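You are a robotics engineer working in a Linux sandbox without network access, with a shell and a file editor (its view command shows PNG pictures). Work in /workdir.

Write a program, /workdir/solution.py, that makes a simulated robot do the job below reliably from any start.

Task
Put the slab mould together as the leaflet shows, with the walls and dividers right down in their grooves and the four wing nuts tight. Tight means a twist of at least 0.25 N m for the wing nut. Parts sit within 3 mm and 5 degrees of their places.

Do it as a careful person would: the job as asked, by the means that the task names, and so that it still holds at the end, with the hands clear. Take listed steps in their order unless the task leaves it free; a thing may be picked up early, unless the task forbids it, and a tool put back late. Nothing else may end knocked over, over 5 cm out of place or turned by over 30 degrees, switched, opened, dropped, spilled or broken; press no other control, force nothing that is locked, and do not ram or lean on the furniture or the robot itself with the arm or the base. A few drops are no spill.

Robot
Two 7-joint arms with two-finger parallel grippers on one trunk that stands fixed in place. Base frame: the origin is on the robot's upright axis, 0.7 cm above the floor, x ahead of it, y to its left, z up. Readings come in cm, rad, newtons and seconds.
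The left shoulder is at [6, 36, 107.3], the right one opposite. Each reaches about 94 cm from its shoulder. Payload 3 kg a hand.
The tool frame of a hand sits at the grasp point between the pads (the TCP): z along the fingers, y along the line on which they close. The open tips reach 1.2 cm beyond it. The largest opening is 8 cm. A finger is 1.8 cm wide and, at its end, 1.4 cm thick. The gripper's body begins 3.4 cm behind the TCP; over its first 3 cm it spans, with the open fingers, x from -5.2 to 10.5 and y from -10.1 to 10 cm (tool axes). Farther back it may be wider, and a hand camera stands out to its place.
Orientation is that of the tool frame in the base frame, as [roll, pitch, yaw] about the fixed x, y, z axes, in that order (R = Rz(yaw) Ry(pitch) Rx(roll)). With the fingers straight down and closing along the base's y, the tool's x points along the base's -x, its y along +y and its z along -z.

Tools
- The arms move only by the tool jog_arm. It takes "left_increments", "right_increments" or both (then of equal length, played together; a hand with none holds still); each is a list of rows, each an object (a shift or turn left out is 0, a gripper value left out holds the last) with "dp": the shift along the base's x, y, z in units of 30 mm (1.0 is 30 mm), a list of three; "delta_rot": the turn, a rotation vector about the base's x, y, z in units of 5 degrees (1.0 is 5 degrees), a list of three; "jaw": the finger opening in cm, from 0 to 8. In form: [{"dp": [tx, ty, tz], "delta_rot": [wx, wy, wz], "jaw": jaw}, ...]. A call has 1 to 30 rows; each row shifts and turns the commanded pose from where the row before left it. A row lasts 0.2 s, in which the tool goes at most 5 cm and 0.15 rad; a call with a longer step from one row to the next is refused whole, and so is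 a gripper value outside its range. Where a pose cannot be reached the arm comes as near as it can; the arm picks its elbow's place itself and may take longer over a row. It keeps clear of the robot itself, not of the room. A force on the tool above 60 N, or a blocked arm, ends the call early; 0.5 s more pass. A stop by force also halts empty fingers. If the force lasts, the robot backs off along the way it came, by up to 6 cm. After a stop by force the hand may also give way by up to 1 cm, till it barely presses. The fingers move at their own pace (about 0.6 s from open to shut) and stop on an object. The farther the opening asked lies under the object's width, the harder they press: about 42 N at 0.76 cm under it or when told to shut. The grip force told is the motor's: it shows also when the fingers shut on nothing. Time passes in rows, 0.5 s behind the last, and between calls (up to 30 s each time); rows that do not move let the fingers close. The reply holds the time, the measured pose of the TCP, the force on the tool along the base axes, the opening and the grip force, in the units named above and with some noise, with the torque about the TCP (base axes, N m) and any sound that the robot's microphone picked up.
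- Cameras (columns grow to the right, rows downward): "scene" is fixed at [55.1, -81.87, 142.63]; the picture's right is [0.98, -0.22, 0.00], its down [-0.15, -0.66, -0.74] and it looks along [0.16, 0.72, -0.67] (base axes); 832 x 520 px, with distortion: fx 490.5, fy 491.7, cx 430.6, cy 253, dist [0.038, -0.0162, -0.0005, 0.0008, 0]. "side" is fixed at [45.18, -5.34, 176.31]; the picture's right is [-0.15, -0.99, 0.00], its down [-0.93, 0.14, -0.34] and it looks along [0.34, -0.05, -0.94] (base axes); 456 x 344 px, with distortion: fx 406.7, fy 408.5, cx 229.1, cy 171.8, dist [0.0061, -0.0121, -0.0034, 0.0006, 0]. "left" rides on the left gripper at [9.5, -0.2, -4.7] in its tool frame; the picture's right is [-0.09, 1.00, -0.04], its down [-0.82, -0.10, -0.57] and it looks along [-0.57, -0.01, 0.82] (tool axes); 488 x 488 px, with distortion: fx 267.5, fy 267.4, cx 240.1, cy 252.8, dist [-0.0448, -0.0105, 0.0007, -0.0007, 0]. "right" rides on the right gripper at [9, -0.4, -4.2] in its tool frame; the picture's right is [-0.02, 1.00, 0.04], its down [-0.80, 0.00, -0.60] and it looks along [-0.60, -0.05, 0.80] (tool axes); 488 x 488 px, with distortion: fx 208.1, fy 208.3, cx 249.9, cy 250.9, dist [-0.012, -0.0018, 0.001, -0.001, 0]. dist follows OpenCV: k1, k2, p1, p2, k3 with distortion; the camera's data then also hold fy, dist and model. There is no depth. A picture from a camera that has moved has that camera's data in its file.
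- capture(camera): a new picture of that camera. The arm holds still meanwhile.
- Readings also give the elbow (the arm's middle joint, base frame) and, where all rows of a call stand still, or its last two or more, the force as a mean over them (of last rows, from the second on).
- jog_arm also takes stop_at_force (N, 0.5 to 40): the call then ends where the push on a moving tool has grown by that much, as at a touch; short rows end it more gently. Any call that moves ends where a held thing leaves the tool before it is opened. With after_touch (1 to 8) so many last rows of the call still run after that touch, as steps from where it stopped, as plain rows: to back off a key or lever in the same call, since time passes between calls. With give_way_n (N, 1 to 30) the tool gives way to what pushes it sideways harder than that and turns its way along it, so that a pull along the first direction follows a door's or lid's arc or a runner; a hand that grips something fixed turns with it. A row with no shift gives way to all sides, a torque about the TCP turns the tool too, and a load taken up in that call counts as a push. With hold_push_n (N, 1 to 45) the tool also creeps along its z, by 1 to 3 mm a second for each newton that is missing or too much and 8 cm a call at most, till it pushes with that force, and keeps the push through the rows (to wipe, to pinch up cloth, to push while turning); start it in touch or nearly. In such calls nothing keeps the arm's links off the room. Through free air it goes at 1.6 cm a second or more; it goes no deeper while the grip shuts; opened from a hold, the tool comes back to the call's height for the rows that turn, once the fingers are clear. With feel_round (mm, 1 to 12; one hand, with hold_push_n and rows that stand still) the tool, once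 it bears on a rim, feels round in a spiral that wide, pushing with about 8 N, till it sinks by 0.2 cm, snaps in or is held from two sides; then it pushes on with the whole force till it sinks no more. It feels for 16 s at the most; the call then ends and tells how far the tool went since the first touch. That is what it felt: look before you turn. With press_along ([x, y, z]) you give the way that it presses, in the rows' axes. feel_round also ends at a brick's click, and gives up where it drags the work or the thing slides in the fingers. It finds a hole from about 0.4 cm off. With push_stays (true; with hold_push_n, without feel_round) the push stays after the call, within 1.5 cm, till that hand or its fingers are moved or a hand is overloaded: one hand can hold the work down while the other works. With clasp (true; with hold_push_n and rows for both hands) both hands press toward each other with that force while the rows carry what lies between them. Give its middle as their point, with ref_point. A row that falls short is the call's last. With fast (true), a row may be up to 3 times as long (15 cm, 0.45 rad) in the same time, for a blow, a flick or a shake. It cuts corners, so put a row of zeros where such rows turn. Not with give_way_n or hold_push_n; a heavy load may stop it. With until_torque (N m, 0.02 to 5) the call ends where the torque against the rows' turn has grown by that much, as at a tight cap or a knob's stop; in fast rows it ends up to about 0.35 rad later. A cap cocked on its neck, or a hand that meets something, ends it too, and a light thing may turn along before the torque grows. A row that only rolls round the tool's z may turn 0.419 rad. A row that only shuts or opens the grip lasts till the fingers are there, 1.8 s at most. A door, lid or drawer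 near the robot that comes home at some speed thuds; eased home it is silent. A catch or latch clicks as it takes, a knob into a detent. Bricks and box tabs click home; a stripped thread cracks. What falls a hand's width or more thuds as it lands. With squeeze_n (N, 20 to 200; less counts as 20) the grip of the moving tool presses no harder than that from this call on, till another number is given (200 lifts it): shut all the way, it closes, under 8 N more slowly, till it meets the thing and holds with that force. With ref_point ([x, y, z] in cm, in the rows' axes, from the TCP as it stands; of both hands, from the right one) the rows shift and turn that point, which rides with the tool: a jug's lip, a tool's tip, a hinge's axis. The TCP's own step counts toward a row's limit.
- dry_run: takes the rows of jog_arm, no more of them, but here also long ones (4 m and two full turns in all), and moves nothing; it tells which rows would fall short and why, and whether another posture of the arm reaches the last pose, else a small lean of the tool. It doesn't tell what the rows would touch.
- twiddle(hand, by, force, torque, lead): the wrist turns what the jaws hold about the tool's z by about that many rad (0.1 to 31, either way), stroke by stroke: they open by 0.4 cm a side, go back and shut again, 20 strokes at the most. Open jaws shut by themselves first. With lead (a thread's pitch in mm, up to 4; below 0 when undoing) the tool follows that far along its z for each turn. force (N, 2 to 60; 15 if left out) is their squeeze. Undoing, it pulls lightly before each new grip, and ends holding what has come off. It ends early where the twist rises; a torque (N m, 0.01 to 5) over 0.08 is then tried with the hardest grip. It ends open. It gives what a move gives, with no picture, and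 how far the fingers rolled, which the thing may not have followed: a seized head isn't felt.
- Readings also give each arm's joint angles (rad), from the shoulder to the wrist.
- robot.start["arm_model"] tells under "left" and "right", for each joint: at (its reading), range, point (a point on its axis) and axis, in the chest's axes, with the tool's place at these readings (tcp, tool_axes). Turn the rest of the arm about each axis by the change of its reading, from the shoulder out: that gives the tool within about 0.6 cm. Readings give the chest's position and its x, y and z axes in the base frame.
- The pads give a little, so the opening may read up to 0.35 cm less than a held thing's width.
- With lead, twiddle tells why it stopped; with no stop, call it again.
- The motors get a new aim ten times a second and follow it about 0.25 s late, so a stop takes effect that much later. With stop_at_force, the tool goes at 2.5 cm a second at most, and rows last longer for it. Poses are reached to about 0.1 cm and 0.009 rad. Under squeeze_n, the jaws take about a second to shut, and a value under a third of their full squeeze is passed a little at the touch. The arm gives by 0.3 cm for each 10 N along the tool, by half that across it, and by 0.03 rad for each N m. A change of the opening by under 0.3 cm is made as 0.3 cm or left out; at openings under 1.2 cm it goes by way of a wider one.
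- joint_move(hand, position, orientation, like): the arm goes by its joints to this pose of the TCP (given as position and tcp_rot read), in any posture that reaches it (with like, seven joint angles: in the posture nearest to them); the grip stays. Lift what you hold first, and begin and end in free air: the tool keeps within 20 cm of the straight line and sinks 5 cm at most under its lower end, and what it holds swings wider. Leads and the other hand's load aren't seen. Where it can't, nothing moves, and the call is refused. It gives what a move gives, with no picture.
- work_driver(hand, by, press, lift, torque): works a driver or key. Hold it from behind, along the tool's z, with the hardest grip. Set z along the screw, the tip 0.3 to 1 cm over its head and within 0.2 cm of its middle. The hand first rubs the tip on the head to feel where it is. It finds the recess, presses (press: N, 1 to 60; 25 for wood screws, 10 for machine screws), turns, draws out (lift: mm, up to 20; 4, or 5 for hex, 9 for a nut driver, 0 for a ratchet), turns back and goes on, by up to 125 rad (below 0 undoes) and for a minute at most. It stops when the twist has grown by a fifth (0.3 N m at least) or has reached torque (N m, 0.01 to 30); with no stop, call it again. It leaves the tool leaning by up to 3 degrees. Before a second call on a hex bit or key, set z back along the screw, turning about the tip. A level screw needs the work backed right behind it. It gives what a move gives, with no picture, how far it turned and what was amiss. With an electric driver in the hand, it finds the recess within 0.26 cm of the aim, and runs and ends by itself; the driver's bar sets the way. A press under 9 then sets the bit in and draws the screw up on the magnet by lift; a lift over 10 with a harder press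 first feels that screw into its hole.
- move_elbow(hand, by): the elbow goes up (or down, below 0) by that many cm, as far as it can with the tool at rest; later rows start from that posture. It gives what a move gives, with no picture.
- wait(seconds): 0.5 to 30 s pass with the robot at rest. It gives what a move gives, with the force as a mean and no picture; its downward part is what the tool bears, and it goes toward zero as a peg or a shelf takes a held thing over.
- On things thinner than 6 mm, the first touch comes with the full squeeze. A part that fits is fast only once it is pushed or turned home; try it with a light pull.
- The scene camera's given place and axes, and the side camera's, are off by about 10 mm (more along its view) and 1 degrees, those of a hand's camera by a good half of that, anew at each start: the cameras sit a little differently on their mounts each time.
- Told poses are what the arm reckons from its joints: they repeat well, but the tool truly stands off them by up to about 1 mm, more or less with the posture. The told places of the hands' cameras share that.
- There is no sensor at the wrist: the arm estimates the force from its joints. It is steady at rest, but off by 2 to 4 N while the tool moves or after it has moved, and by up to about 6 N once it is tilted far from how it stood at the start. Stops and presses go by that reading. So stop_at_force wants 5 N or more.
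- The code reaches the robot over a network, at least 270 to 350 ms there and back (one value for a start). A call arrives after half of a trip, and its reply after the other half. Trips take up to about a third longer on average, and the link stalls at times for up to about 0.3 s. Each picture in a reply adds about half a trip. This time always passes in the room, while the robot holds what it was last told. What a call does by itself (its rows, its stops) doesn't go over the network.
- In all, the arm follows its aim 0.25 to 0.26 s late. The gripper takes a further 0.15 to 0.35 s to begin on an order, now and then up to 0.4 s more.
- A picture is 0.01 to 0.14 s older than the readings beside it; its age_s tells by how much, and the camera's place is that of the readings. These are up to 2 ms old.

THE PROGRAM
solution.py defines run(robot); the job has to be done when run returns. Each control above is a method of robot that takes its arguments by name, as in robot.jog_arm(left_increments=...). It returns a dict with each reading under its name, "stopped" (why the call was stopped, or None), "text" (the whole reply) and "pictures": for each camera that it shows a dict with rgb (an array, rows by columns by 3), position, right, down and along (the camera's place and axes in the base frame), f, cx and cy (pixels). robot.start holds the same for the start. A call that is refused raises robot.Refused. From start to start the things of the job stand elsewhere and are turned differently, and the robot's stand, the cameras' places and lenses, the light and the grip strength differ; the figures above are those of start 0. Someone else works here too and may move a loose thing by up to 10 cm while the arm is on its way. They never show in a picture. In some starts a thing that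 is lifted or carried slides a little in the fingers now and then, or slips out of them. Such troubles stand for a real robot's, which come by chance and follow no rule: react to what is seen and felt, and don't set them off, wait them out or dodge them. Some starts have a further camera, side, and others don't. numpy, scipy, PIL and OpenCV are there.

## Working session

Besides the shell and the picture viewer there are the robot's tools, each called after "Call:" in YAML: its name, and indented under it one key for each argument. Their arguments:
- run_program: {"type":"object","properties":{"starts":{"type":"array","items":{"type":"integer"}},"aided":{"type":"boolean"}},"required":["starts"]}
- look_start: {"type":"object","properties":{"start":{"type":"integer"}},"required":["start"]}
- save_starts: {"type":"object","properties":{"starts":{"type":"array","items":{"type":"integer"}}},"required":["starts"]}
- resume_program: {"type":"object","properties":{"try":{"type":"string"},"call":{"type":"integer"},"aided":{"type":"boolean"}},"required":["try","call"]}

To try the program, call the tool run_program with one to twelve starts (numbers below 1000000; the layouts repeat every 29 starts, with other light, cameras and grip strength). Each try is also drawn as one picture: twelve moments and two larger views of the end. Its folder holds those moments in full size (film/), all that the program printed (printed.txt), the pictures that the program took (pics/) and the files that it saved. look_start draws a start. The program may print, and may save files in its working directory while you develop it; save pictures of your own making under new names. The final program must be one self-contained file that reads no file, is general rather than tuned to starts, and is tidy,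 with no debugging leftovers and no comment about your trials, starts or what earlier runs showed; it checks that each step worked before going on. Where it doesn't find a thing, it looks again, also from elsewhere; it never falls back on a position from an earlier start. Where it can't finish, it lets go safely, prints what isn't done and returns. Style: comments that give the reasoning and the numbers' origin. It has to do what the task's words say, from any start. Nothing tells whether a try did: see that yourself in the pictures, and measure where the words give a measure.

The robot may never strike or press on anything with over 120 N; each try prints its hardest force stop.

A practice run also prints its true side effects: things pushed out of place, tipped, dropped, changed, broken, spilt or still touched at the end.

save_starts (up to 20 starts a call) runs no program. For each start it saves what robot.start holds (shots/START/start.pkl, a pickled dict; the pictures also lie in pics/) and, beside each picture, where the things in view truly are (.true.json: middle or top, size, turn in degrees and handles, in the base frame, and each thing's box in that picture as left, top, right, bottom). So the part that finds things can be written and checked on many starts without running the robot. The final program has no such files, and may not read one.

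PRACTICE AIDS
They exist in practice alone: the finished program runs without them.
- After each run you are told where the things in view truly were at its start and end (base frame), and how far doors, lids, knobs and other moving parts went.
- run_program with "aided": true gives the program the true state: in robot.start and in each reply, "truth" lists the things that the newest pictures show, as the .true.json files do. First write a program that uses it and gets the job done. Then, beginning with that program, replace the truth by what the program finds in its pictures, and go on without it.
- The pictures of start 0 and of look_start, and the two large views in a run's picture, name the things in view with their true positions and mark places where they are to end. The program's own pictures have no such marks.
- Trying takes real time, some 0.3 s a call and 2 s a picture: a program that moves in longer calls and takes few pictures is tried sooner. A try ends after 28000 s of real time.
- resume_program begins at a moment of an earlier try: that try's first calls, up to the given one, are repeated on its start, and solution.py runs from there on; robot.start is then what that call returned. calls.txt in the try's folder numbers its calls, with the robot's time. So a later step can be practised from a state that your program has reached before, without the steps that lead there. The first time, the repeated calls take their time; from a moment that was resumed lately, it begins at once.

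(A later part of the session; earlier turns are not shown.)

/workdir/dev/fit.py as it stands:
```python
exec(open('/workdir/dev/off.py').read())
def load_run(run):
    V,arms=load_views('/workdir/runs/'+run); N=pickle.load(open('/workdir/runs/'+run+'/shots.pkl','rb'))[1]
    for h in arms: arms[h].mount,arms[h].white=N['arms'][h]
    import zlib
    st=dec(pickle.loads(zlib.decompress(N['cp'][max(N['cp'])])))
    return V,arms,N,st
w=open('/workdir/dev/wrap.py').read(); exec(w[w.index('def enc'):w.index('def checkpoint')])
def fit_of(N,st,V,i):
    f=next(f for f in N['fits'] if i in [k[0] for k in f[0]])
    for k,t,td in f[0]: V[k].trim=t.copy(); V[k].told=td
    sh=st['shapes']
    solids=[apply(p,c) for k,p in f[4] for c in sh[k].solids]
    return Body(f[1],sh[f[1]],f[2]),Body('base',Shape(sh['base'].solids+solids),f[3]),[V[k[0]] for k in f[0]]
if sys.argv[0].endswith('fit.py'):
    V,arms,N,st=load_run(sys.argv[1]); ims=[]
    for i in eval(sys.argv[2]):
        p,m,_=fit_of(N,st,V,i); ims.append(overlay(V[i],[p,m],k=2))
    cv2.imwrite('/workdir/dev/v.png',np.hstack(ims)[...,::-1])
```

```bash
cd /workdir && cat src/a_geom.py src/c_arm.py
```

```text
"""Assemble the slab mould in the leaflet's order, using the two hand cameras.

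Lengths are in cm and angles in degrees unless a name or comment says otherwise.
A pose is a 4 x 4 matrix in the robot's base frame.
"""
import collections
import contextlib
import copy
import functools
import itertools

import cv2
import numpy as np
from scipy import ndimage
from scipy.spatial import ConvexHull
from scipy.spatial.transform import Rotation

X, Y, Z = np.eye(3)


class Trouble(Exception):
    """A step did not go as planned; the caller looks again and retries."""


# --------------------------------------------------------------------------
# Poses
# --------------------------------------------------------------------------

def unit(v):
    v = np.asarray(v, float)
    return v / (np.linalg.norm(v, axis=-1, keepdims=True) + 1e-12)


def turn(rotvec):
    """Rotation matrix of a rotation vector given in degrees."""
    return cv2.Rodrigues(np.radians(np.asarray(rotvec, float)))[0]


def rotvec_of(rotation):
    return np.degrees(Rotation.from_matrix(rotation).as_rotvec())


def pose(at=(0, 0, 0), rotation=None):
    result = np.eye(4)
    result[:3, 3] = at
    if rotation is not None:
        result[:3, :3] = rotation
    return result


def inverse(p):
    return pose(-p[:3, :3].T @ p[:3, 3], p[:3, :3].T)


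def apply(p, points):
    return np.asarray(points, float) @ p[:3, :3].T + p[:3, 3]


def shifted(p, by):
    return pose(p[:3, 3] + by, p[:3, :3])


def nudged(p, step):
    """The pose after a shift step[:3] and a turn step[3:6] in its own axes."""
    return p @ pose(step[:3], turn(step[3:6]))


def heading(v):
    return float(np.degrees(np.arctan2(v[1], v[0])))


def angle_between(a, b):
    return float(np.degrees(np.arccos(np.clip(unit(a) @ unit(b), -1, 1))))


def swing(a, b):
    """Rotation vector of the shortest turn from direction a to direction b."""
    return unit(np.cross(a, b)) * angle_between(a, b)


def wrapped(angle, about=0.0):
    return (angle - about + 180) % 360 - 180 + about


def apart(a, b):
    """Distance and angle between two poses."""
    return (float(np.linalg.norm(a[:3, 3] - b[:3, 3])),
            float(np.linalg.norm(rotvec_of(a[:3, :3] @ b[:3, :3].T))))


def between(a, b, share):
    return pose(a[:3, 3] + share * (b[:3, 3] - a[:3, 3]),
                turn(share * rotvec_of(b[:3, :3] @ a[:3, :3].T)) @ a[:3, :3])


def hand_pose(at, yaw=0.0, lean=0.0):
    """Fingers down, the camera facing `yaw`; `lean` swings the tips that way."""
    return pose(at, turn(yaw * Z) @ turn(-lean * Y) @ np.diag([-1.0, 1.0, -1.0]))


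# --------------------------------------------------------------------------
# Arms
# --------------------------------------------------------------------------

STRIDE = 2.4        # cm a row: slow enough that an unforeseen knock stays under 120 N
LINK_RADIUS = 7.0
ELBOW_RADIUS = 11.0   # the joint's housing stands this far out from its told place


class Arm:
    """One arm: what it can reach, and moves between absolute poses.

    jog_arm takes steps from the last commanded pose, so that pose (`aim`) is
    tracked here and tied to the measured one again whenever a call ends early.
    """

    def __init__(self, robot, name, readings):
        self.robot, self.name, self.readings = robot, name, readings
        self.side = 1 if name == "left" else -1
        self.model = model = {key: np.array(value, float) for key, value in robot.start["arm_model"][name].items()}
        self.chest, joints = np.array(robot.start["chest position"], float), model["point"]
        self.shoulder = self.chest + joints[0]
        self.upper = np.linalg.norm(joints[3] - joints[0])
        self.fore = np.linalg.norm(joints[4] - joints[3])
        self.offset = 8.8    # wrist centre to the roll axis (arm_model)
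        self.length = 20.7   # from there along the roll axis to the TCP
        self.roll_range = np.sort(self.side * np.degrees(model["range"][6]))
        self.aim = self.pose
        self.camera = View(robot.start["pictures"][name], self, [])
        self.camera.told = inverse(self.pose) @ self.camera.told
        self.mount = np.zeros(6)       # true camera pose relative to the told one
        self.white = np.full(3, 0.6)   # how the camera shows white
        self.load = None               # the held body, posed in the tool frame
        self.other = None

    def read(self, what):
        return np.array(self.readings[f"{self.name}_{what}"], float)

    @property
    def pose(self):
        return pose(self.read("position"), Rotation.from_euler("xyz", self.read("tcp_rot")).as_matrix())

    @property
    def opening(self):
        return float(self.read("gripper_width"))

    def chain(self, joints):
        """The tool's pose, and each joint's place and axis, at these joint angles (rad)."""
        frame, places, axes = pose(self.chest), [], []
        for point, axis, angle in zip(self.model["point"], unit(self.model["axis"]), joints - self.model["at"]):
            places.append(apply(frame, point))
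            axes.append(frame[:3, :3] @ axis)
            spin = turn(np.degrees(angle) * axis)
            frame = frame @ pose(point - spin @ point, spin)
        return frame @ pose(self.model["tcp"], self.model["tool_axes"].T), np.array(places), np.array(axes)

    def track(self, joints, tool, twist=None):
        """The joint angles for a nearby pose, found as jog_arm does: by the least joint
        motion. `twist` fixes the third joint, the one that swings the elbow sideways."""
        joints, free = joints.copy(), np.ones(7)
        if twist is not None:
            joints[2], free[2] = twist, 0
        for _ in range(2 if twist is None else 4):
            here, places, axes = self.chain(joints)
            rates = np.c_[np.cross(axes, here[:3, 3] - places) / 100, axes].T * free   # m and rad
            error = np.r_[(tool - here)[:3, 3] / 100, np.radians(rotvec_of(tool[:3, :3] @ here[:3, :3].T))]
            joints += rates.T @ np.linalg.solve(rates @ rates.T + 1e-4 * np.eye(6), error)
        return joints

    def twisted(self, way):
        """Postures with the tool where it is and the elbow ever farther to one side.
        In steps of 0.3 rad the tool strays by under 0.7 while the joints go over."""
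        postures = [self.read("joint angles")]
        tool = self.chain(postures[0])[0]
        while way * postures[-1][2] < 0.5:
            postures.append(self.track(postures[-1], tool, postures[-1][2] + 0.3 * way))
            if abs(postures[-1] - postures[-2]).max() > 0.6 or np.any(np.prod(self.model["range"].T - postures[-1], axis=0) > -0.3):
                return postures[1:-1]
        return postures[1:]

    def adopt(self, postures):
        place = {"position": self.read("position").tolist(), "orientation": self.read("tcp_rot").tolist()}
        for joints in postures:
            _q=self.read('joint angles') #D
            self.readings.update(self.robot.joint_move(hand=self.name, like=joints.tolist(), **place))
            if abs(self.read('joint angles')-joints).max()>.25 or self.readings['stopped']: log('  ADOPT',_q,joints,self.read('joint angles'),self.readings['stopped']) #D
            self.aim = self.pose

    def posture(self, tool):
        """Spare reach, wrist bend, roll, wrist centre and forearm for a pose, elbow up."""
        axis = tool[:3, 2]
        flange = tool[:3, 3] - self.length * axis
        forearm = unit(flange - self.shoulder)
        for _ in range(4):
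            outward = unit(forearm - (forearm @ axis) * axis)
            wrist = flange - self.offset * outward
            span = np.linalg.norm(wrist - self.shoulder)
            along = (wrist - self.shoulder) / span
            cosine = min(1.0, (span ** 2 + self.fore ** 2 - self.upper ** 2) / (2 * span * self.fore))
            forearm = cosine * along - np.sqrt(1 - cosine ** 2) * unit(Z - along[2] * along)
        bend = np.degrees(np.arctan2(forearm @ outward, forearm @ axis))
        roll = np.degrees(np.arctan2(np.cross(outward, tool[:3, 0]) @ axis, -outward @ tool[:3, 0]))
        return self.upper + self.fore - span, bend, wrapped(roll, self.roll_range.mean()), wrist, forearm

    def reaches(self, tool, spare=1.2):
        """Clear of the stretched or folded elbow, the straight wrist and the roll stops."""
        left_over, bend, roll = self.posture(tool)[:3]
        return (spare < left_over < 42 and 15 < bend < 150
                and self.roll_range[0] + 8 < roll < self.roll_range[1] - 8)

    def bodies(self, tool, opening=None):
        """The hand and what it holds, at this pose."""
        held = [self.load.at(tool @ self.load.pose)] if self.load else []
        return gripper(tool, self.opening if opening is None else opening) + held

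    def balls(self, tool):
        """Centres of balls of LINK_RADIUS that cover the wrist and the forearm."""
        wrist, forearm = self.posture(tool)[3:]
        return np.vstack([apply(tool, np.outer((-17, -24), Z)), wrist - np.outer(range(0, 40, 8), forearm)])

    def room(self, tool, other_tool):
        """Distance to the other arm, counted up to 6."""
        mine, its = self.balls(tool), self.other.balls(other_tool)
        least = np.linalg.norm(mine[:, None] - its, axis=2).min() - 2 * LINK_RADIUS
        if np.linalg.norm(tool[:3, 3] - other_tool[:3, 3]) < 36:
            hand, other_hand = self.bodies(tool), self.other.bodies(other_tool)
            least = min(least, *(b.gap(other_hand, 6.0) for b in hand),
                        *(b.outside(its).min() - LINK_RADIUS for b in hand),
                        *(b.outside(mine).min() - LINK_RADIUS for b in other_hand))
        return min(least, 6.0)

    def route(self, start, goal):
        """Poses along a straight line, rolling the way that avoids the roll stop."""
        ends = []
        for tool in (start, goal):
            tilt = swing(-Z, tool[:3, 2])
            yaw = heading(-(turn(-tilt) @ tool[:3, 0]))
            roll, wrist = self.posture(tool)[2:4]
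            ends.append(np.r_[tool[:3, 3], tilt, wrapped(yaw, roll + heading(wrist - self.shoulder))])
        change = ends[1] - ends[0]
        count = int(max(np.linalg.norm(change[:3]) / STRIDE, (np.linalg.norm(change[3:6]) + abs(change[6])) / 8.0)) + 1
        states = [ends[0] + change * k / count for k in range(1, count + 1)]
        return [pose(s[:3], turn(s[3:6]) @ hand_pose(s[:3], s[6])[:3, :3]) for s in states]

    def line(self, goal, step):
        """Poses from the aim straight to a nearby goal, `step` cm a row."""
        distance, angle = apart(self.aim, goal)
        count = int(max(distance / step, angle / 6.0)) + 1
        return [between(self.aim, goal, k / count) for k in range(1, count + 1)]

    def rows(self, path):
        # The robot rounds each step to 0.01 cm; rounding the poses instead keeps that from adding up.
        return [{"dp": ((b[:3, 3].round(2) - a[:3, 3].round(2)) / 3.0).tolist(),
                 "delta_rot": (rotvec_of(b[:3, :3] @ a[:3, :3].T) / 5.0).tolist()}
                for a, b in zip([self.aim] + path, path)]

    def send(self, rows, **options):
        reply = self.robot.jog_arm(**{self.name + "_increments": rows}, **options)
        self.readings.update(reply)
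        return reply["stopped"]

    def stopped_on(self, path):
        """After a stop the command lies on the path, as far along as the tool got."""
        here = self.pose
        steps = [between(a, b, share) for a, b in zip([self.aim] + path, path) for share in np.linspace(0, 1, 11)]
        nearest = min(steps, key=lambda p: np.dot(apart(p, here), (1.0, 0.2)))
        distance, angle = apart(nearest, here)
        self.aim = nearest if distance < 0.25 and angle < 2.0 else here

    def follow(self, path, jaw=None, **options):
        """Play a list of poses; returns why the move stopped early, or None."""
        for first in range(0, len(path), 30):
            piece = path[first:first + 30]
            rows = self.rows(piece)
            if jaw is not None:
                rows[0]["jaw"] = float(jaw)
            stopped = self.send(rows, **options)
            if stopped:
                self.stopped_on(piece)
                return stopped
            self.aim = piece[-1]
        return None

    def slide(self, goal, step=1.5, **options):
        return self.follow(self.line(goal, step), **options)

    def settle(self, goal, within=0.07):
        """Go to a nearby pose in free air as exactly as the arm can."""
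        for _ in range(2):
            self.aim = self.pose
            if np.any(np.greater(apart(self.aim, goal), (within, 5 * within))) and self.slide(goal, 0.7):
                raise Trouble(f"the {self.name} hand was stopped")
        self.aim = self.pose

    def lower(self, depth, step=0.4, force=6.0):
        """Go straight down till something is touched; returns how much of the way is left."""
        goal = shifted(self.aim, -depth * Z)
        self.slide(goal, step, stop_at_force=force)
        return self.pose[2, 3] - goal[2, 3]

    def wiggle(self, start, frame, width, drop, **options):
        """Sink from a pose while sweeping across a frame's y axis, more slowly along its x
        axis and a little about the upright. The fits have about 0.1 of play, which is no
        more than the arm's own error; this way an edge finds its groove and stays in it."""
        phases = np.linspace(0, 2 * np.pi, 29)
        path = [pose(start[:3, 3] + frame[:3, :3] @ (0.8 * width * np.sin(t), width * np.sin(3.5 * t), -drop * t / phases[-1]),
                     turn(2.5 * width * np.sin(2 * t) * Z) @ start[:3, :3]) for t in phases]
        return self.follow([start] + path, **options)

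    def spin(self, angle, step=23.0, **options):
        """Turn about the upright; clockwise, which tightens, for an angle above 0.
        A row that only rolls may turn 24 degrees."""
        count = int(abs(angle) / step) + 1
        return self.follow([pose(self.aim[:3, 3], turn(-angle * k / count * Z) @ self.aim[:3, :3])
                            for k in range(1, count + 1)], **options)

    def lift(self, height):
        return self.slide(shifted(self.aim, height * Z), 1.0)

    def force(self):
        """The force on the tool at rest."""
        self.send([{}] * 2)
        return self.read("ft_force")

    def grip(self, opening, **options):
        self.send([{"jaw": float(opening)}], **options)

    def look(self):
        hands = gripper(self.pose, self.opening)[:2] + gripper(self.other.pose, self.other.opening)
        if self.load and self.load.kind == "wing nut":
            hands.append(self.bodies(self.pose)[-1])
        return View(self.robot.capture(camera=self.name)["pictures"][self.name], self, hands)

    def imagine(self, tool, other_tool):
        """The view, without its picture, that the camera would have at this pose."""
        view = copy.copy(self.camera)
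        view.told, view.hands = tool @ self.camera.told, gripper(tool, 8)[:2] + gripper(other_tool, 2)
        return view

    def watching(self, target, yaw, dip, distance):
        """The pose that looks at a target along `yaw`, `dip` below level. The part of
        the picture that the fingers leave free lies about 24 degrees off the tool's axis."""
        tool = hand_pose((0, 0, 0), yaw, 90 - dip - 24)
        return shifted(tool, target - distance * (turn(yaw * Z) @ turn(dip * Y))[:, 0] - apply(tool, self.camera.told[:3, 3]))
```

```bash
cd /workdir && cat src/d_scene.py src/b1_shapes.py
```

```text
# --------------------------------------------------------------------------
# What stands where, and moving among it
# --------------------------------------------------------------------------

KIT = {"long wall": 2, "short wall": 2, "white divider": 2, "blue divider": 2, "clamp bar": 2, "wing nut": 4}


class Scene:
    """Both arms and everything known about the table."""

    def __init__(self, robot):
        self.robot, readings = robot, dict(robot.start)
        self.arms = left, right = Arm(robot, "left", readings), Arm(robot, "right", readings)
        left.other, right.other = right, left
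        self.bench = self.mould = None
        # Until it has been seen, the room's wall is taken to be an elbow's width from the shoulder.
        self.room = Body("room", Shape([box(400, (ELBOW_RADIUS + 2, 60), 400)], spacing=500), pose(left.shoulder))
        self.fixtures, self.boards, self.loose = [], [], []
        self.placed = []   # parts that are in, posed in the mould's frame
        self.shapes, self.surveyed = {}, False

    def things(self, but=()):
        return [b for b in self.fixtures + self.boards + [self.mould] + self.loose if b is not None and b not in but]

    def clearance(self, arm, tool, opening=None, but=(), enough=2.0):
        things = self.things(but)
        return min([body.gap(things, enough) for body in arm.bodies(tool, opening)]
                   + [thing.outside(arm.balls(tool)).min() - LINK_RADIUS for thing in things])

    def way(self, arm, start, goal, opening=None, mind_other=False):
        """A free path: up as far as needed, across and down again; or None. With
        `mind_other` it also keeps off the other arm, bowing out round it if need be."""
        level, other = max(start[2, 3], goal[2, 3]), arm.other.pose
        room = min(3.0, arm.room(start, other) - 0.5)
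        if mind_other and arm.room(goal, other) < room:
            return None
        away = unit(((start + goal)[:3, 3] / 2 - other[:3, 3]) * (1, 1, 0))
        for bow, height in itertools.product((0, 6, 14) if mind_other else (0,), (-np.inf, *(level + np.arange(0, 17, 2)))):
            up, over = (shifted(p, max(0, height - p[2, 3]) * Z) for p in (start, goal))
            across = [up] + arm.route(up, over)
            if bow:
                middle = shifted(across[len(across) // 2], bow * away)
                across = [up] + arm.route(up, middle) + arm.route(middle, over)
            checked = [up] + across[:0:-1] + [between(a, b, 0.5) for a, b in zip(across, across[1:])]
            # The corners come twice, so that the lagging arm does not cut them.
            path = arm.route(start, up) + across + [over] + arm.route(over, goal)
            if (all(arm.reaches(p, 0.6) for p in across)
                    and all(self.clearance(arm, p, opening, enough=1.5) >= 1.5 for p in checked)
                    and not (mind_other and any(arm.room(p, other) < room for p in path))):
                return path
        return None

    def mind_elbow(self, arm, path):
        """Left to itself the elbow wanders sideways from move to move, toward the room's
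        wall or the other arm. Where need be, swing it to suit the path that lies ahead."""
        def risk(joints):
            worst = 0.0
            for tool in path[1::2] + path[-1:]:
                joints = arm.track(joints, tool)
                to_wall = self.room.outside(arm.chain(joints)[1][3:4])[0]
                worst = max(worst, abs(joints[2]) + 0.3 * max(0, ELBOW_RADIUS + 4 - to_wall))
            return worst

        now = risk(arm.read("joint angles"))
        if now > 0.75:
            options = [(risk(postures[k]) + 0.1 * k, postures[:k + 1])
                       for postures in map(arm.twisted, (-1, 1)) for k in range(len(postures))]
            least, postures = min(options, key=lambda o: o[0], default=(now, []))
            log('  elbow',arm.name,now,least,len(postures)) #D
            if least < now - 0.15:
                with contextlib.suppress(self.robot.Refused):
                    arm.adopt(postures)

    def travel(self, arm, goal, opening=None):
        arm.aim, widest = arm.pose, max(arm.opening, opening or 0)
        if np.all(np.less(apart(arm.aim, goal), (0.3, 1.5))) and (opening is None or abs(opening - arm.opening) < 0.1):
            return
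        path = self.way(arm, arm.aim, goal, widest, True)
        if path is None and not arm.other.load:
            retreat = self.way(arm.other, arm.other.pose, self.rest(arm.other), None, True)
            if retreat:
                self.park(arm.other)
                path = self.way(arm, arm.aim, goal, widest, True)
        if path is None:
            raise Trouble(f"no free way for the {arm.name} hand")
        # Elbow and fingers move only once the hand has risen out into the free.
        free = next(k for k, tool in enumerate([arm.aim] + path) if self.clearance(arm, tool, widest, enough=1.5) >= 1.5)
        stopped = arm.follow(path[:free])
        if not stopped:
            self.mind_elbow(arm, path[free:])
            stopped = arm.follow(path[free:], jaw=opening)
        if stopped or apart(arm.pose, goal)[0] > 1.0:
            raise Trouble(f"the {arm.name} hand did not arrive: {stopped}")
        arm.aim = arm.pose

    def rest(self, arm):
        """A pose out of the other arm's way: near the trunk, as far out as the room allows."""
        for out in (50, 45, 40, 34, 30):
            tool = hand_pose((45 if out > 35 else 47, arm.side * out, arm.shoulder[2] - 8))
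            if self.room.outside(apply(tool, box(20, 22, (-25, 0)))).min() > 3:
                break
        return tool

    def park(self, arm):
        if apart(arm.pose, self.rest(arm))[0] > 2:
            self.travel(arm, self.rest(arm))

    def look_at(self, arm, sights):
        """Pictures for (target, yaw, dip, distance) sights, each from as near that
        pose as the arm safely gets; one that it can't get near is left out."""
        views = []
        for sight in sights:
            wanted = arm.watching(*sight)
            home = unit((self.rest(arm)[:3, 3] * (1.3, 0.6, 1) - wanted[:3, 3]) * (1, 1, 0.5))
            for tool in (shifted(wanted, back * home) for back in range(16)):
                if arm.reaches(tool, 1.5) and self.clearance(arm, tool, 8) >= 2 and self.way(arm, arm.pose, tool, 8):
                    self.travel(arm, tool, 8)
                    views.append(arm.look())
                    break
        return views

    def find_base(self):
        """Find the base and, on its floor, the kit's size and both cameras' true mounts."""
        left, right = self.arms
        hands = left.shoulder[2] - 8
        views = {left: [], right: []}
        self.park(right)
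        for asides in ((18, 2), (28, 10, -6)):
            views[left] += self.look_at(left, [((75, y, hands - 26), 0, 62, 36) for y in asides])
            rough = find_floor(views[left], np.arange(hands - 38, hands - 12, 2.0))
            if rough is not None:
                break
        else:
            raise Trouble("the base was not found")
        # Until the parts are known, keep above the studs, the highest thing of the kit.
        self.fixtures = [Body("ceiling", Shape([box(200, 200, (-9, STUD_TOP))], spacing=500), rough)]
        floors = []
        for arm in self.arms:
            # The mount shows only against changes of the hand's yaw, lean and distance.
            sights = [(rough[:3, 3], arm.side * yaw, dip, distance) for yaw, dip, distance in
                      ((40, 55, 25), (0, 33, 27), (-30, 60, 20), (-40, 88, 25), (-90, 40, 25), (-140, 65, 27))]
            views[arm] += self.look_at(arm, sights)
            floors.append(calibrate(views[arm], floors[0].pose if floors else rough))
            self.park(arm)
        scale = np.mean([floor.shape.scale for floor in floors])
        self.shapes = {kind: Shape(SOLIDS[kind], scale, 0.25 if kind == "wing nut" else 0.5) for kind in SIZES}
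        self.mould = Body("base", self.shapes["base"], between(floors[0].pose, floors[1].pose, 0.5))
        return views[left] + views[right]

    def sweep(self, arm, asides):
        """Pictures of one half of the table, from its front and from over its middle."""
        front, across = self.bench.axes[:, 0], self.bench.axes[:, 1] * arm.side
        spots = [self.bench.middle + aside * across for aside in asides]
        views = self.look_at(arm, [(spot - 12 * front, 0, 72, 31) for spot in spots]
                             + [(spot + 2 * front, 180, 85, 26) for spot in spots[::-1]])
        self.park(arm)
        return views

    def survey(self):
        views = self.find_base()
        self.bench = Bench(views, self.mould)
        self.fixtures, self.room = self.fixtures + self.bench.fixtures, self.bench.room
        swept = [view for arm in self.arms for view in self.sweep(arm, (17, 28, 39))]
        self.bench = Bench(views + swept, self.mould)
        self.fixtures, self.room = self.bench.fixtures, self.bench.room
        self.boards = self.bench.boards(swept, self.mould)
        self.update(swept)
        if self.missing():
            self.search_table()
        self.surveyed = True

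    def missing(self):
        known = [b.kind for b in self.loose + self.placed + [arm.load for arm in self.arms if arm.load]]
        return [kind for kind, count in KIT.items() for _ in range(count - known.count(kind))]

    def update(self, views):
        """Forget the parts that these pictures show gone, and search for all that are missing."""
        log('update',[(b.kind[:7],round(float(colour_share(b, views, self.things(), unseen=9)),2)) for b in self.loose]) #D
        self.loose = [b for b in self.loose if colour_share(b, views, self.things(), unseen=1.0) > 0.4]
        grid, supports = Grid((72, 0), (32, 72), 0.25), self.bench.height + np.array([0, BOARD])
        for kind in self.missing():
            finder = find_nut if kind == "wing nut" else find_slab
            found = finder(Body(kind, self.shapes[kind], None), views, self.things(), self.bench, grid, supports)
            log('  found',kind,found and (found.centre.round(2),round(heading(found.pose[:3,0])),found.pose[2,:3])) #D
            if found:
                self.loose.append(found)

    def search_table(self):
        """Look the whole table over again."""
        views = [view for arm in self.arms for view in self.sweep(arm, (5, 17, 29, 41))]
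        self.locate_mould(views)
        self.boards = self.bench.boards(views, self.mould)
        self.update(views)

    def locate_mould(self, views, others=()):
        """The mould stands loose on the table, so it is measured anew whenever it matters."""
        others = self.loose + list(others)
        for wide in (False, True):
            mould = self.mould.at(self.mould.pose)
            if wide:
                mould.pose = find_mould(mould, views, others)
            hunt(mould, views, others, (0.5, 0.5, 0, 0, 0, 2))
            refine({mould: (0.3, 0.3, 0.05, 0, 0, 1)}, views, others, trim=ARM_ERROR)
            log('mould',(inverse(self.mould.pose)@mould.pose)[:3,3],edge_share(mould, views, others)) #D
            if edge_share(mould, views, others) > 0.4:
                self.mould.pose = mould.pose
                return
        raise Trouble("the mould is not where it was")

    def inspect(self, arm, part):
        """Look at a part from near by; returns the pictures."""
        yaw = wrapped(2 * heading(part.pose[:3, 0])) / 2
        if part.kind == "wing nut":
            sights = [(part.centre, arm.side * way, dip, 18) for way, dip in ((30, 60), (-30, 85), (-100, 60))]
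        else:
            distance = 12 + 0.45 * part.shape.size[0]
            sights = [(part.centre, yaw + arm.side * way, dip, distance) for way, dip in ((0, 62), (-90, 92), (-90, 66))]
        views = self.look_at(arm, sights)
        self.update(views)
        if part in self.loose and len(views) > 1:
            others = self.things(but=[part])
            if part.kind == "wing nut":
                found, merit = fit_nut(part, part.centre, views, others)
                log('nut fit',merit,merit>0 and (found.centre-part.centre,found.pose[2,:3])) #D
                part.pose = found.pose if merit > 0.5 else part.pose
            else:
                _b=part.pose #D
                hunt(part, views, others, (1.0, *resting(part, 0.15, 0.5)[1:]))
                refine({part: resting(part)}, views, others, reaches=(3, 2, 2))
                log('slab fit',(inverse(_b)@part.pose)[:3,3],edge_share(part,views,others)) #D
        return views

    def add_to_mould(self, kind, slot):
        self.placed.append(Body(kind, self.shapes[kind], slot))
        solids = [apply(b.pose, corners) for b in self.placed for corners in b.shape.solids]
        self.mould.shape = Shape(self.shapes["base"].solids + solids)
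        return self.placed[-1]


# --------------------------------------------------------------------------
# Shapes of the kit and of the gripper
# --------------------------------------------------------------------------

class Shape:
    """A union of convex solids, with sample points along its outer edges."""

    def __init__(self, solids, scale=1.0, spacing=0.5, above=-np.inf):
        self.solids = [np.unique(np.array(corners, float), axis=0) for corners in solids]
        hulls = [np.unique(ConvexHull(corners).equations.round(6), axis=0) for corners in self.solids]
        self.planes = np.concatenate(hulls)
        self.firsts = np.cumsum([0] + [len(planes) for planes in hulls[:-1]])
        points, normals = [], []
        for corners, planes in zip(self.solids, hulls):
            touching = abs(corners @ planes[:, :3].T + planes[:, 3]) < 1e-3
            for pair in itertools.combinations(range(len(planes)), 2):
                ends = corners[touching[:, pair].all(1)]
                if len(ends) == 2:
                    count = int(np.linalg.norm(ends[1] - ends[0]) / spacing) + 1
                    points += list(ends[0] + np.outer((np.arange(count) + 0.5) / count, ends[1] - ends[0]))
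                    normals += [planes[pair, :3]] * count
        points, normals = np.array(points), np.array(normals)
        # Where another solid continues one of the two faces there is no edge.
        free = np.all([self.outside(points + np.array(mix) @ normals) > 0
                       for mix in ((0.02, 0.02), (0.02, -0.01), (-0.01, 0.02))], axis=0)
        free &= points[:, 2] > above
        self.points, self.normals = points[free], normals[free]
        self.tangents = unit(np.cross(self.normals[:, 0], self.normals[:, 1]))
        # A blunt edge shows only where it is part of the outline.
        self.sharp = (self.normals[:, 0] * self.normals[:, 1]).sum(1) < 0.3
        self.scale = 1.0
        self.resize(scale)

    def resize(self, factor):
        self.scale *= factor
        self.points = self.points * factor
        self.planes[:, 3] *= factor
        self.solids = [corners * factor for corners in self.solids]
        self.corners = np.concatenate(self.solids)
        self.low, self.high = self.corners.min(0), self.corners.max(0)
        self.size = self.high - self.low

    def outside(self, points):
        """How far points lie outside (a lower bound; below 0 inside)."""
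        heights = points @ self.planes[:, :3].T + self.planes[:, 3]
        return np.maximum.reduceat(heights, self.firsts, axis=1).min(1)

    def hides(self, eye, points, margin):
        """Which lines of sight from the eye to the points pass through the shape."""
        rays = (points - eye).T + 1e-9
        a, b = (self.low - margin - eye)[:, None] / rays, (self.high + margin - eye)[:, None] / rays
        hidden = np.minimum(a, b).max(0, initial=0) < np.maximum(a, b).min(0, initial=1)
        if hidden.any():   # only lines through the bounding box need the full test
            rate = rays.T[hidden] @ self.planes[:, :3].T + 1e-12
            crossing = (margin - self.planes[:, :3] @ eye - self.planes[:, 3]) / rate
            enters = np.maximum.reduceat(np.where(rate < 0, crossing, 0), self.firsts, axis=1).clip(0, None)
            leaves = np.minimum.reduceat(np.where(rate > 0, crossing, 1), self.firsts, axis=1).clip(None, 1)
            hidden[hidden] = (enters < leaves).any(1)
        return hidden


class Body:
    """A shape of some kind at a pose."""

    def __init__(self, kind, shape, at):
        self.kind, self.shape, self.pose = kind, shape, at

    def at(self, other_pose):
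        return Body(self.kind, self.shape, other_pose)

    @property
    def centre(self):
        return self.pose[:3, 3]

    @property
    def points(self):
        return apply(self.pose, self.shape.points)

    @property
    def corners(self):
        return apply(self.pose, self.shape.corners)

    def outside(self, points):
        return self.shape.outside(apply(inverse(self.pose), points))

    def hides(self, eye, points, margin):
        back = inverse(self.pose)
        return self.shape.hides(apply(back, eye), apply(back, points), margin)

    def gap(self, others, enough=1.0):
        """The smallest distance to other bodies, counted up to `enough`."""
        least = enough
        for other in others:
            for a, b in ((self, other), (other, self)):
                points = apply(inverse(a.pose) @ b.pose, b.shape.points)
                near = ((points > a.shape.low - enough) & (points < a.shape.high + enough)).all(1)
                if near.any():
                    least = min(least, a.shape.outside(points[near]).min())
        return least


def box(*spans):
    """Corners of a box; each span is (low, high), or a length about zero."""
    return list(itertools.product(*[s if np.ndim(s) else (-s / 2, s / 2) for s in spans]))


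def rod(x, y, diameter, heights, sides=12):
    return [(x + diameter / 2 * np.cos(a), y + diameter / 2 * np.sin(a), z)
            for a in np.arange(sides) * 2 * np.pi / sides for z in heights]


def combed(size, at, width, y=None, z=None):
    """The three blocks that two cuts of this width at x = -at and +at leave."""
    spans = ((-size[0] / 2, -at - width / 2), 2 * at - width, (at + width / 2, size[0] / 2))
    return [box(span, y or size[1], z or size[2]) for span in spans]


# The kit's proportions, for a base 29.6 long. Kits differ in size by some
# percent, all parts alike, so the scale is measured on the base. The base's
# origin is the middle of its white floor, a part's origin is its own middle.
SIZES = {"base": (29.6, 23.2, 2.25), "long wall": (26.9, 1.2, 5.6), "short wall": (16.2, 1.2, 5.6),
         "white divider": (22.2, 0.4, 4.9), "blue divider": (15.16, 0.4, 4.9),
         "clamp bar": (23.4, 2.2, 1.3), "wing nut": (3.6, 1.5, 2.1)}
FLOOR = box(21.04, 15.06, (0, 0)) + box(21.1, 15.12, (-0.6, -0.03))
GROOVE_DEPTH = 0.6
STUDS = [(x, y) for x in (-11.25, 11.25) for y in (-10.25, 10.25)]
STUD_TOP = 7.25
WING = ((0.55, -0.85), (1.8, -0.15), (1.8, 0.65), (1.45, 1.05), (1.0, 1.05), (0.55, -0.15))
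SOLIDS = {
    "floor": [FLOOR],
    "base": [box(29.5, 23.1, (-2.25, -GROOVE_DEPTH)), FLOOR]
    + [box(29.5, (8.92 * s, 11.55 * s), (-GROOVE_DEPTH, -0.04)) for s in (-1, 1)]
    + [box((13.54 * s, 14.75 * s), 17.84, (-GROOVE_DEPTH, -0.04)) for s in (-1, 1)]
    + [rod(x, y, 0.6, (0, STUD_TOP), 8) for x, y in STUDS],
    # A wall's grooves are on its +y face.
    "long wall": [box(26.9, (-0.6, 0.1), 5.6)] + combed(SIZES["long wall"], 11.25, 1.35, y=(0.1, 0.6)),
    "short wall": [box(16.2, (-0.6, 0.1), 5.6)] + combed(SIZES["short wall"], 2.617, 0.52, y=(0.1, 0.6)),
    # White dividers are slotted from above, blue ones from below.
    "white divider": [box(22.2, 0.4, (-2.45, 0))] + combed(SIZES["white divider"], 3.617, 0.5, z=(0, 2.45)),
    "blue divider": [box(15.16, 0.4, (0, 2.45))] + combed(SIZES["blue divider"], 2.617, 0.5, z=(-2.45, 0)),
    "clamp bar": [box(*SIZES["clamp bar"])],
    "wing nut": [rod(0, 0, 1.5, (-1.05, -0.15))]
    + [[(s * x, y, z) for x, z in WING for y in (-0.2, 0.2)] for s in (-1, 1)],
}
STUD_TIP = Shape([rod(0, 0, 0.6, (-0.9, -0.15), 16) + rod(0, 0, 0.42, (0,), 16)], spacing=0.06)


@functools.lru_cache(maxsize=None)
def finger_shape(opening):
    """Both fingers in the tool frame: pads 1.8 x 1.4, thickening toward the body."""
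    inner = opening / 2
    return Shape([[(x, s * (inner + y), z) for x in (-wide, wide) for y, z in outline] for s in (-1, 1)
                  for wide, outline in ((0.9, ((0, 1.2), (1.4, 1.2), (1.45, -0.6), (0, -0.6))),
                                        (1.05, ((0, -0.6), (1.5, -0.6), (2.6, -2.3), (2.6, -3.4), (0, -3.4))))],
                 spacing=0.3)


PALM = Shape([box(4.2, 20.4, (-10, -3.4)), box((-5.2, -2), 3.2, (-8.4, -4.4))])
WRIST = Shape([box((2, 11), 3.2, (-9, -4.6)), rod(0, 0, 11, (-28, -10), 8)], spacing=1.0)


def gripper(tool, opening):
    """Fingers, palm, and the wrist with its camera, as bodies."""
    return [Body("hand", shape, tool) for shape in (finger_shape(round(opening, 1)), PALM, WRIST)]
```

```bash
cd /workdir && cat dev/wrap.py dev/main.py build.sh resume.sh lg.sh dev/plans.py; grep -v "^$" runs/023_start22/log.txt | tail -12 | cut -c1-200
```

```text
# ---- development wrapper (not part of the final program)
import pickle as _pickle, time as _time, traceback as _tb
np.set_printoptions(suppress=True,precision=2,linewidth=220)
SH=[]; LOG=[]; NOTES={}; _RD=[None]
def log(*a):
    LOG.append('%6.1f '%(_RD[0]['t'] if _RD[0] else 0)+' '.join('%.2f'%x if isinstance(x,(float,np.floating)) else str(x) for x in a))
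def pp(T): return '%s y%.0f tilt%.0f'%(T[:3,3].round(1),heading(-T[:3,0]),angle_between(T[:3,2],-Z))
_vinit=View.__init__
def _vi(s,pic,arm,hands):
    _vinit(s,pic,arm,hands)
    if not hands: return
    p={k:v for k,v in pic.items() if k!='rgb'}
    p.update(cam=arm.name,tcp=arm.pose[:3,3],R=arm.pose[:3,:3],jaw=arm.opening,other=(arm.other.pose,arm.other.opening),t=arm.readings['t'],png=cv2.imencode('.png',pic['rgb'])[1])
    s.index=len(SH); SH.append(p)
View.__init__=_vi
_send=Arm.send
def _sd(s,rows,**o):
    _RD[0]=s.readings
    q0=s.read('joint angles'); st=_send(s,rows,**o)
    NOTES.setdefault('calls',[]).append((CALLS[0],s.readings['t'],s.name,len(rows),o,st,s.pose,s.read('joint angles'),s.read('elbow'),s.opening,s.read('ft_force'),s.read('wrist_torque'),s.readings['text']))
    if st and 'blocked' in st: log('  joints',q0,s.read('joint angles'),s.read('elbow'),pp(s.pose))
    snd=[l for l in s.readings.get('text','').split('\n') if 'sound' in l.lower() or 'heard' in l.lower() or 'short' in l.lower()]
    if st or snd: log('  STOP',s.name,str(st)[:130],s.read('ft_force'),str(snd)[:200] if snd else '')
    return st
Arm.send=_sd
def dump(J):
    NOTES['arms']={a.name:(a.mount,a.white) for a in J.arms}
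    _pickle.dump((SH,NOTES),open('shots.pkl','wb')); open('log.txt','w').write('\n'.join(LOG)+'\n')
def snap(J): return dict(mould=J.mould.pose.copy(),scale=J.mould.shape.scale,loose=[(b.kind,b.pose.copy()) for b in J.loose],n=len(SH))

CALLS=[0]
class Counting:
    def __init__(s,r): s._r=r; s.start=r.start; s.Refused=r.Refused
    def __getattr__(s,n):
        f=getattr(s._r,n)
        def g(*a,**k):
            CALLS[0]+=1
            return f(*a,**k)
        return g
def enc(o):
    if isinstance(o,(Shape,Body,Bench,Grid)): return ('@',type(o).__name__,enc(o.__dict__))
    if isinstance(o,dict): return {k:enc(v) for k,v in o.items()}
    if isinstance(o,list): return [enc(v) for v in o]
    return o
def dec(o):
    if isinstance(o,tuple) and len(o)==3 and isinstance(o[0],str) and o[0]=='@':
        c={'Shape':Shape,'Body':Body,'Bench':Bench,'Grid':Grid}[o[1]]; x=c.__new__(c); x.__dict__=dec(o[2]); return x
    if isinstance(o,dict): return {k:dec(v) for k,v in o.items()}
    if isinstance(o,list): return [dec(v) for v in o]
    return o
def checkpoint(J,tag):
    import zlib
    st=enc({k:v for k,v in J.__dict__.items() if k not in ('robot','arms','duties','troubles','slots')})
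    st['_arms']=[enc({k:v for k,v in a.__dict__.items() if k in ('mount','white','load','load_width','load_origin')}) for a in J.arms]
    st['_readings']={k:v for k,v in J.arms[0].readings.items() if k not in ('pictures','text')}
    st['_cams']=[{k:v for k,v in a.camera.__dict__.items() if k in ('told','focal','middle','distortion')} for a in J.arms]
    NOTES.setdefault('cp',{})[CALLS[0]]=zlib.compress(_pickle.dumps(st)); log('CHECKPOINT',CALLS[0],tag,'cpu %.0f'%_time.process_time())
def restore(robot,blob):
    import zlib
    st=dec(_pickle.loads(zlib.decompress(blob)))
    start=dict(st.pop('_readings')); start.update({k:v for k,v in robot.start.items() if k.startswith(('left_','right_')) or k=='t'})
    start['pictures']={n:dict(rgb=np.zeros((488,488,3),'uint8'),right=X,down=Y,along=Z,position=X,f=1,cx=1,cy=1) for n in ('left','right')}
    robot.start=start; J=Job(robot)
    for a,d,c in zip(J.arms,st.pop('_arms'),st.pop('_cams')): a.__dict__.update(d); a.camera.__dict__.update(c)
    J.__dict__.update(st); J.room=J.bench.room; return J
MAX_TROUBLES=6
def run(robot):
    robot=Counting(robot)
    try:
        J=restore(robot,BLOB) if 'BLOB' in globals() else Job(robot)
        if 'BLOB' in globals(): CALLS[0]=CALL0
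        if 'experiment' in globals(): experiment(J)
        else:
            J.assemble(); log('DONE')
            for a in J.arms: J.park(a)
    except Exception: log(_tb.format_exc())
    dump(J)
#!/bin/bash
cd /workdir; cat src/[a-f]*.py dev/wrap.py ${1:-dev/main.py} > solution.py; python3 -c "import solution"; python3 -m pyflakes solution.py 2>/dev/null | head
#!/bin/bash
# resume.sh RUN CALL [experiment.py]
cd /workdir; ./build.sh; python3 - <<E
import pickle
N=pickle.load(open('runs/$1/shots.pkl','rb'))[1]
open('solution.py','a').write('\nCALL0=$2\nBLOB='+repr(N['cp'][$2])+'\n')
E
[ -n "$3" ] && cat $3 >> solution.py; python3 -c "import solution"; ls -la solution.py
#!/bin/bash
grep -v "  found\|^.\{6,7\} mould\|update\|part edges\|as much as was asked\| plans \|slab fit\| there " runs/$1/log.txt | sed 's/np.float64//g; s/  */ /g; s/\[ /[/g' | cut -c1-${2:-170}
# plays the whole job on paper for each layout
exec(open('/workdir/dev/scenes.py').read())
for run in [r for r in RUNS if num(r)%29 in eval(sys.argv[1])]:
    s=num(run); J,_,vs=scene(run); t=time.time(); O=[]
    def log(*a):
        if a[0]=='pull': O.append('pull(c%.1f b%.1f%s)'%(a[7],a[9],''.join(' '+k for k in a[-1])))
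        if a[0]=='shove': O.append('SHOVE%.0f'%a[2])
    checkpoint=lambda *a:0; MAX_TROUBLES=0
    J.look_at=lambda arm,sights:[v for v in vs if v.arm.name==arm.name]; J.update=lambda v:0; J.inspect=lambda *a:0; J.park=lambda a:0
    def pick(p):
        tool=p.part.pose@p.grasp; O.append('%s:%s%.0f'%(p.part.kind[:2],p.arm.name[0],p.cost))
        if p.part.pose[2,2]<.9: O[-1]+='/%.0f/%.0f'%(angle_between(tool[:3,2],-Z),angle_between((p.goal@p.grasp)[:3,2],-Z))
        if not J.way(p.arm,J.rest(p.arm),shifted(tool,(p.part.corners[:,2].max()+2.5-tool[2,3])*Z),8): O.append('NOWAY1')
        J.loose.remove(p.part); p.arm.load=p.part.at(inverse(p.grasp))
        if not J.way(p.arm,tool,shifted(p.goal,2*Z)@p.grasp,p.opening-.5): O.append('NOWAY2')
    def set_down(arm,goal):
        part=arm.load.at(goal); arm.load=None; O.append('>%.0f(%.0f,%.0f)'%(angle_between(goal[:3,2],Z),J.bench.inside(goal[:3,3]),goal[2,3]-J.bench.height))
        if goal[2,2]>.8: part.pose=pose((*goal[:2,3],part.corners[:,2].min()-part.shape.low[2]),turn(swing(goal[:3,2],Z))@goal[:3,:3])
        if goal[2,2]<.5 and os.environ.get('TOPPLE'): part.pose=pose(goal[:3,3]-.13*Z*(goal[2,2]>-.2),turn(heading(goal[:3,0])*Z)@turn(115*X))
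        J.loose.append(part)
    def insert(arm,slot): J.add_to_mould(arm.load.kind,slot); arm.load=None
    def do_shove(arm,part,a,b): d=(b-a)[:3,3]; part.pose=shifted(part.pose,d-.7*unit(d)); O.append(str(d[:2].round()))
    J.pick,J.set_down,J.insert,J.push_along=pick,set_down,insert,do_shove; J.start_nut=J.let_go_of_nut=J.travel=lambda *a:0; J.screw=lambda *a,**k:0
    Arm.lift=Arm.slide=lambda *a,**k:0; Arm.lower=lambda *a,**k:0
    try:
        for _ in range(5):
            g,bl=J.plan_pull()
            if not bl: break
            J.move_aside(bl[:1],[J.mould.at(between(J.mould.pose,g,sh)) for sh in (.5,1)])
        J.mould.pose=g
        for kind,_,_ in STEPS:
            for i in range(20):
                if not J.slots(kind): break
                if len(sys.argv)>2 and kind!='wing nut':
                    J.loose.remove(next(b for b in J.loose if b.kind==kind)); J.add_to_mould(kind,J.slots(kind)[0]); continue
                J.fit_nut() if kind=='wing nut' else J.fit_slab(kind)
            else: raise Trouble('LOOP')
    except Trouble as e: O.append('TROUBLE '+str(e))
    print(s%29,' '.join(O),'%.0fs'%(time.time()-t),flush=True)
    if len(sys.argv)>3:
        im=np.full((420,420,3),255,'uint8'); c=J.mould.centre[:2]+(0,16)
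        px=lambda P:np.int32((c-np.asarray(P)[...,:2])[...,::-1]*8+210)
        for b in J.things():
            if b.kind!='room':
                for so in b.shape.solids: cv2.polylines(im,[cv2.convexHull(px(apply(b.pose,so)))],1,(255,0,0) if b.kind=='wing nut' else (0,0,0))
        cv2.putText(im,str(s%29),(5,20),0,.7,(0,0,255),2); IMS=globals().get('IMS',[])+[im]; sheet(IMS,'/workdir/dev/v.png',3)
        for b in J.loose:
            if b.kind=='wing nut': print('   ',b.centre-J.bench.height*Z,b.pose[:3,2],'gap %.1f'%b.gap([J.mould],9),'best',sorted([round(float(J.hand_gap(J.arms[0],b.pose@g,span(b,g)+.4,b)),2) for c,g in grasps(b) if strain(J.arms[0],b.pose@g)<99])[-5:])
 369.0   touch -0.07 [-1.3 -1.1 -1.6] 3.29
 379.0 RESULT 1 44 0.83 -0.42 [ 0.08 -0.76  0.35]
 390.5 update [('long wa', 1.0), ('long wa', 1.0), ('short w', 1.0), ('short w', 1.0), ('white d', 9.0), ('white d', 9.0), ('blue di', 9.0), ('blue di', 9.0), ('clamp b', 9.0), ('clamp b', 9.0), ('win
 390.5 free spots 1379 60 [(array([74.35, 45.13, 73.16]), 0), (array([74.35, 45.13, 73.16]), 180)]
 390.5 Traceback (most recent call last):
  File "solution.py", line 2167, in run
    if 'experiment' in globals(): experiment(J)
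                                  ~~~~~~~~~~^^^
  File "solution.py", line 2183, in experiment
    J.inspect(arm,plan.part); part=plan.part; yaw=heading(plan.goal[:3,0]); spot=plan.goal[:3,3]-1.25*Z
                  ^^^^^^^^^
AttributeError: 'NoneType' object has no attribute 'part'
```

```bash
cd /workdir && ./build.sh && cat dev/scenes.py && export OMP_NUM_THREADS=1 && (TOPPLE=1 timeout 500 python3 dev/plans.py '(2,3,6,8)' nuts & TOPPLE=1 timeout 500 python3 dev/plans.py '(9,14,15,16)' nuts; wait)
```

```text
# recorded surveys of all layouts; scene(run) gives a Job without a robot
import sys,zlib; _a=sys.argv; sys.argv=['x']
exec(open('/workdir/dev/fit.py').read()); sys.argv=_a
cal=pickle.load(open('/workdir/dev/cal.pkl','rb')); _log=log
RUNS=sorted(['010_start%d'%s for s in {k[0] for k in cal}]+[os.path.basename(r) for r in glob.glob('/workdir/runs/020_*')]+['014_start%d'%s for s in (2,8,9,11,15)],key=lambda r:int(r.split('start')[1])%29)
RUNS=[r for r in RUNS if r!='020_start48']+['022_start77']
num=lambda r:int(r.split('start')[1])
def views_of(run):
    s=num(run)
    if run.startswith('010'):
        V,arms=load_views(f'/workdir/runs/{run}'); V=[v for v in V if v]
        for h in arms: arms[h].mount,T,sc,arms[h].white=cal[s,h]
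        return [v for v in V if v.tag!='survey'],[v for v in V if v.tag=='survey'],T,sc
    V,arms,N,_=load_run(run); st=dec(pickle.loads(zlib.decompress(N['cp'][sorted(N['cp'])[3 if run=='014_start11' else 1]])))
    V=[v for v in V if (182.4 if run=='014_start11' else 0)<v.pic['t']<=st['_readings']['t']]; n=next(i for i,v in enumerate(V) if v.arm.name=='right')+6
    while V[n-1].arm.name=='left' or np.linalg.norm(V[n-1].project(st['mould'].centre)-(244,180))>110: n-=1
    return V[:n],V[n:],st['mould'].pose,st['shapes']['base'].scale
def scene(run,fresh=False,find=True):
    global log
    V,vs,T,sc=views_of(run); J=Job(FRobot(num(run))); f=f'/workdir/dev/scene{run}.pkl'
    if fresh or not os.path.exists(f):
        J.shapes={k:Shape(SOLIDS[k],sc,.25 if k=='wing nut' else .5) for k in SIZES}; J.mould=Body('base',J.shapes['base'],T)
        J.bench=Bench(V+vs,J.mould); J.fixtures=J.bench.fixtures; J.room=J.bench.room; J.boards=J.bench.boards(vs,J.mould)
        if not find: return J,V,vs
        l,log=log,lambda *a:0; J.update(vs); log=l
        pickle.dump(enc({k:v for k,v in J.__dict__.items() if k not in ('robot','arms')}),open(f,'wb'))
    J.__dict__.update(dec(pickle.load(open(f,'rb'))))
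    return J,V,vs
9 pull(c0.4 b-1.7) wi:l2 wi:l19/10/61 NOWAY2 >30(11,1) wi:l2 wi:l9/0/0 >90(6,1) wi:l20/10/61 >30(12,1) wi:l5 wi:l16/31/49 >35(5,1) wi:l22 >0(10,9) wi:r2 59s
14 pull(c0.5 b-1.1) wi:l2 wi:l24/10/56 NOWAY2 >35(16,1) wi:l2 wi:l19/10/61 NOWAY2 >30(16,1) wi:l2 wi:l19/10/56 NOWAY2 >35(12,1) wi:l22 >0(8,9) wi:r2 15s
15 pull(c0.6 b-1.3) wi:l2 wi:l2 wi:l4/10/10 >90(11,1) wi:l2 >0(15,1) wi:l2 wi:l15/26/54 NOWAY2 >35(11,1) wi:l22 >0(10,10) wi:r2 12s
2 pull(c0.6 b-1.7) wi:l2 wi:l2 wi:l12/15/15 >90(5,1) wi:l4 >0(5,1) wi:l3 wi:l21/55/25 NOWAY1 NOWAY2 >35(10,1) wi:l22 >0(9,9) wi:r2 102s
16 pull(c0.5 b-1.5) wi:l2 wi:l4 wi:l19/10/61 NOWAY2 >30(10,1) wi:l2 wi:l6/0/0 >90(6,1) wi:l20/55/25 NOWAY1 NOWAY2 >35(6,1) wi:l22 >0(5,9) wi:r2 30s
3 pull(c0.6 b-1.0) wi:l2 wi:l2 wi:l2/0/0 >90(4,1) wi:l4/10/55 >25(9,1) wi:l2 wi:l20/55/25 NOWAY2 >35(5,1) wi:l22 >0(3,9) wi:r2 28s
6 pull(c0.5 b-1.3) wi:l2 wi:l4/0/0 >90(5,1) wi:l4/10/55 >25(14,1) wi:l2 wi:l8/10/55 >25(14,1) wi:l2 wi:l20/55/25 NOWAY1 NOWAY2 >35(5,1) wi:l22 >0(13,9) wi:r2 121s
8 pull(c0.3 b-1.6) wi:l2 wi:l4 wi:l2/0/0 >90(4,1) wi:l19/10/61 NOWAY2 >30(11,1) wi:l2 wi:l15/31/49 >35(5,1) wi:l2 15s
```

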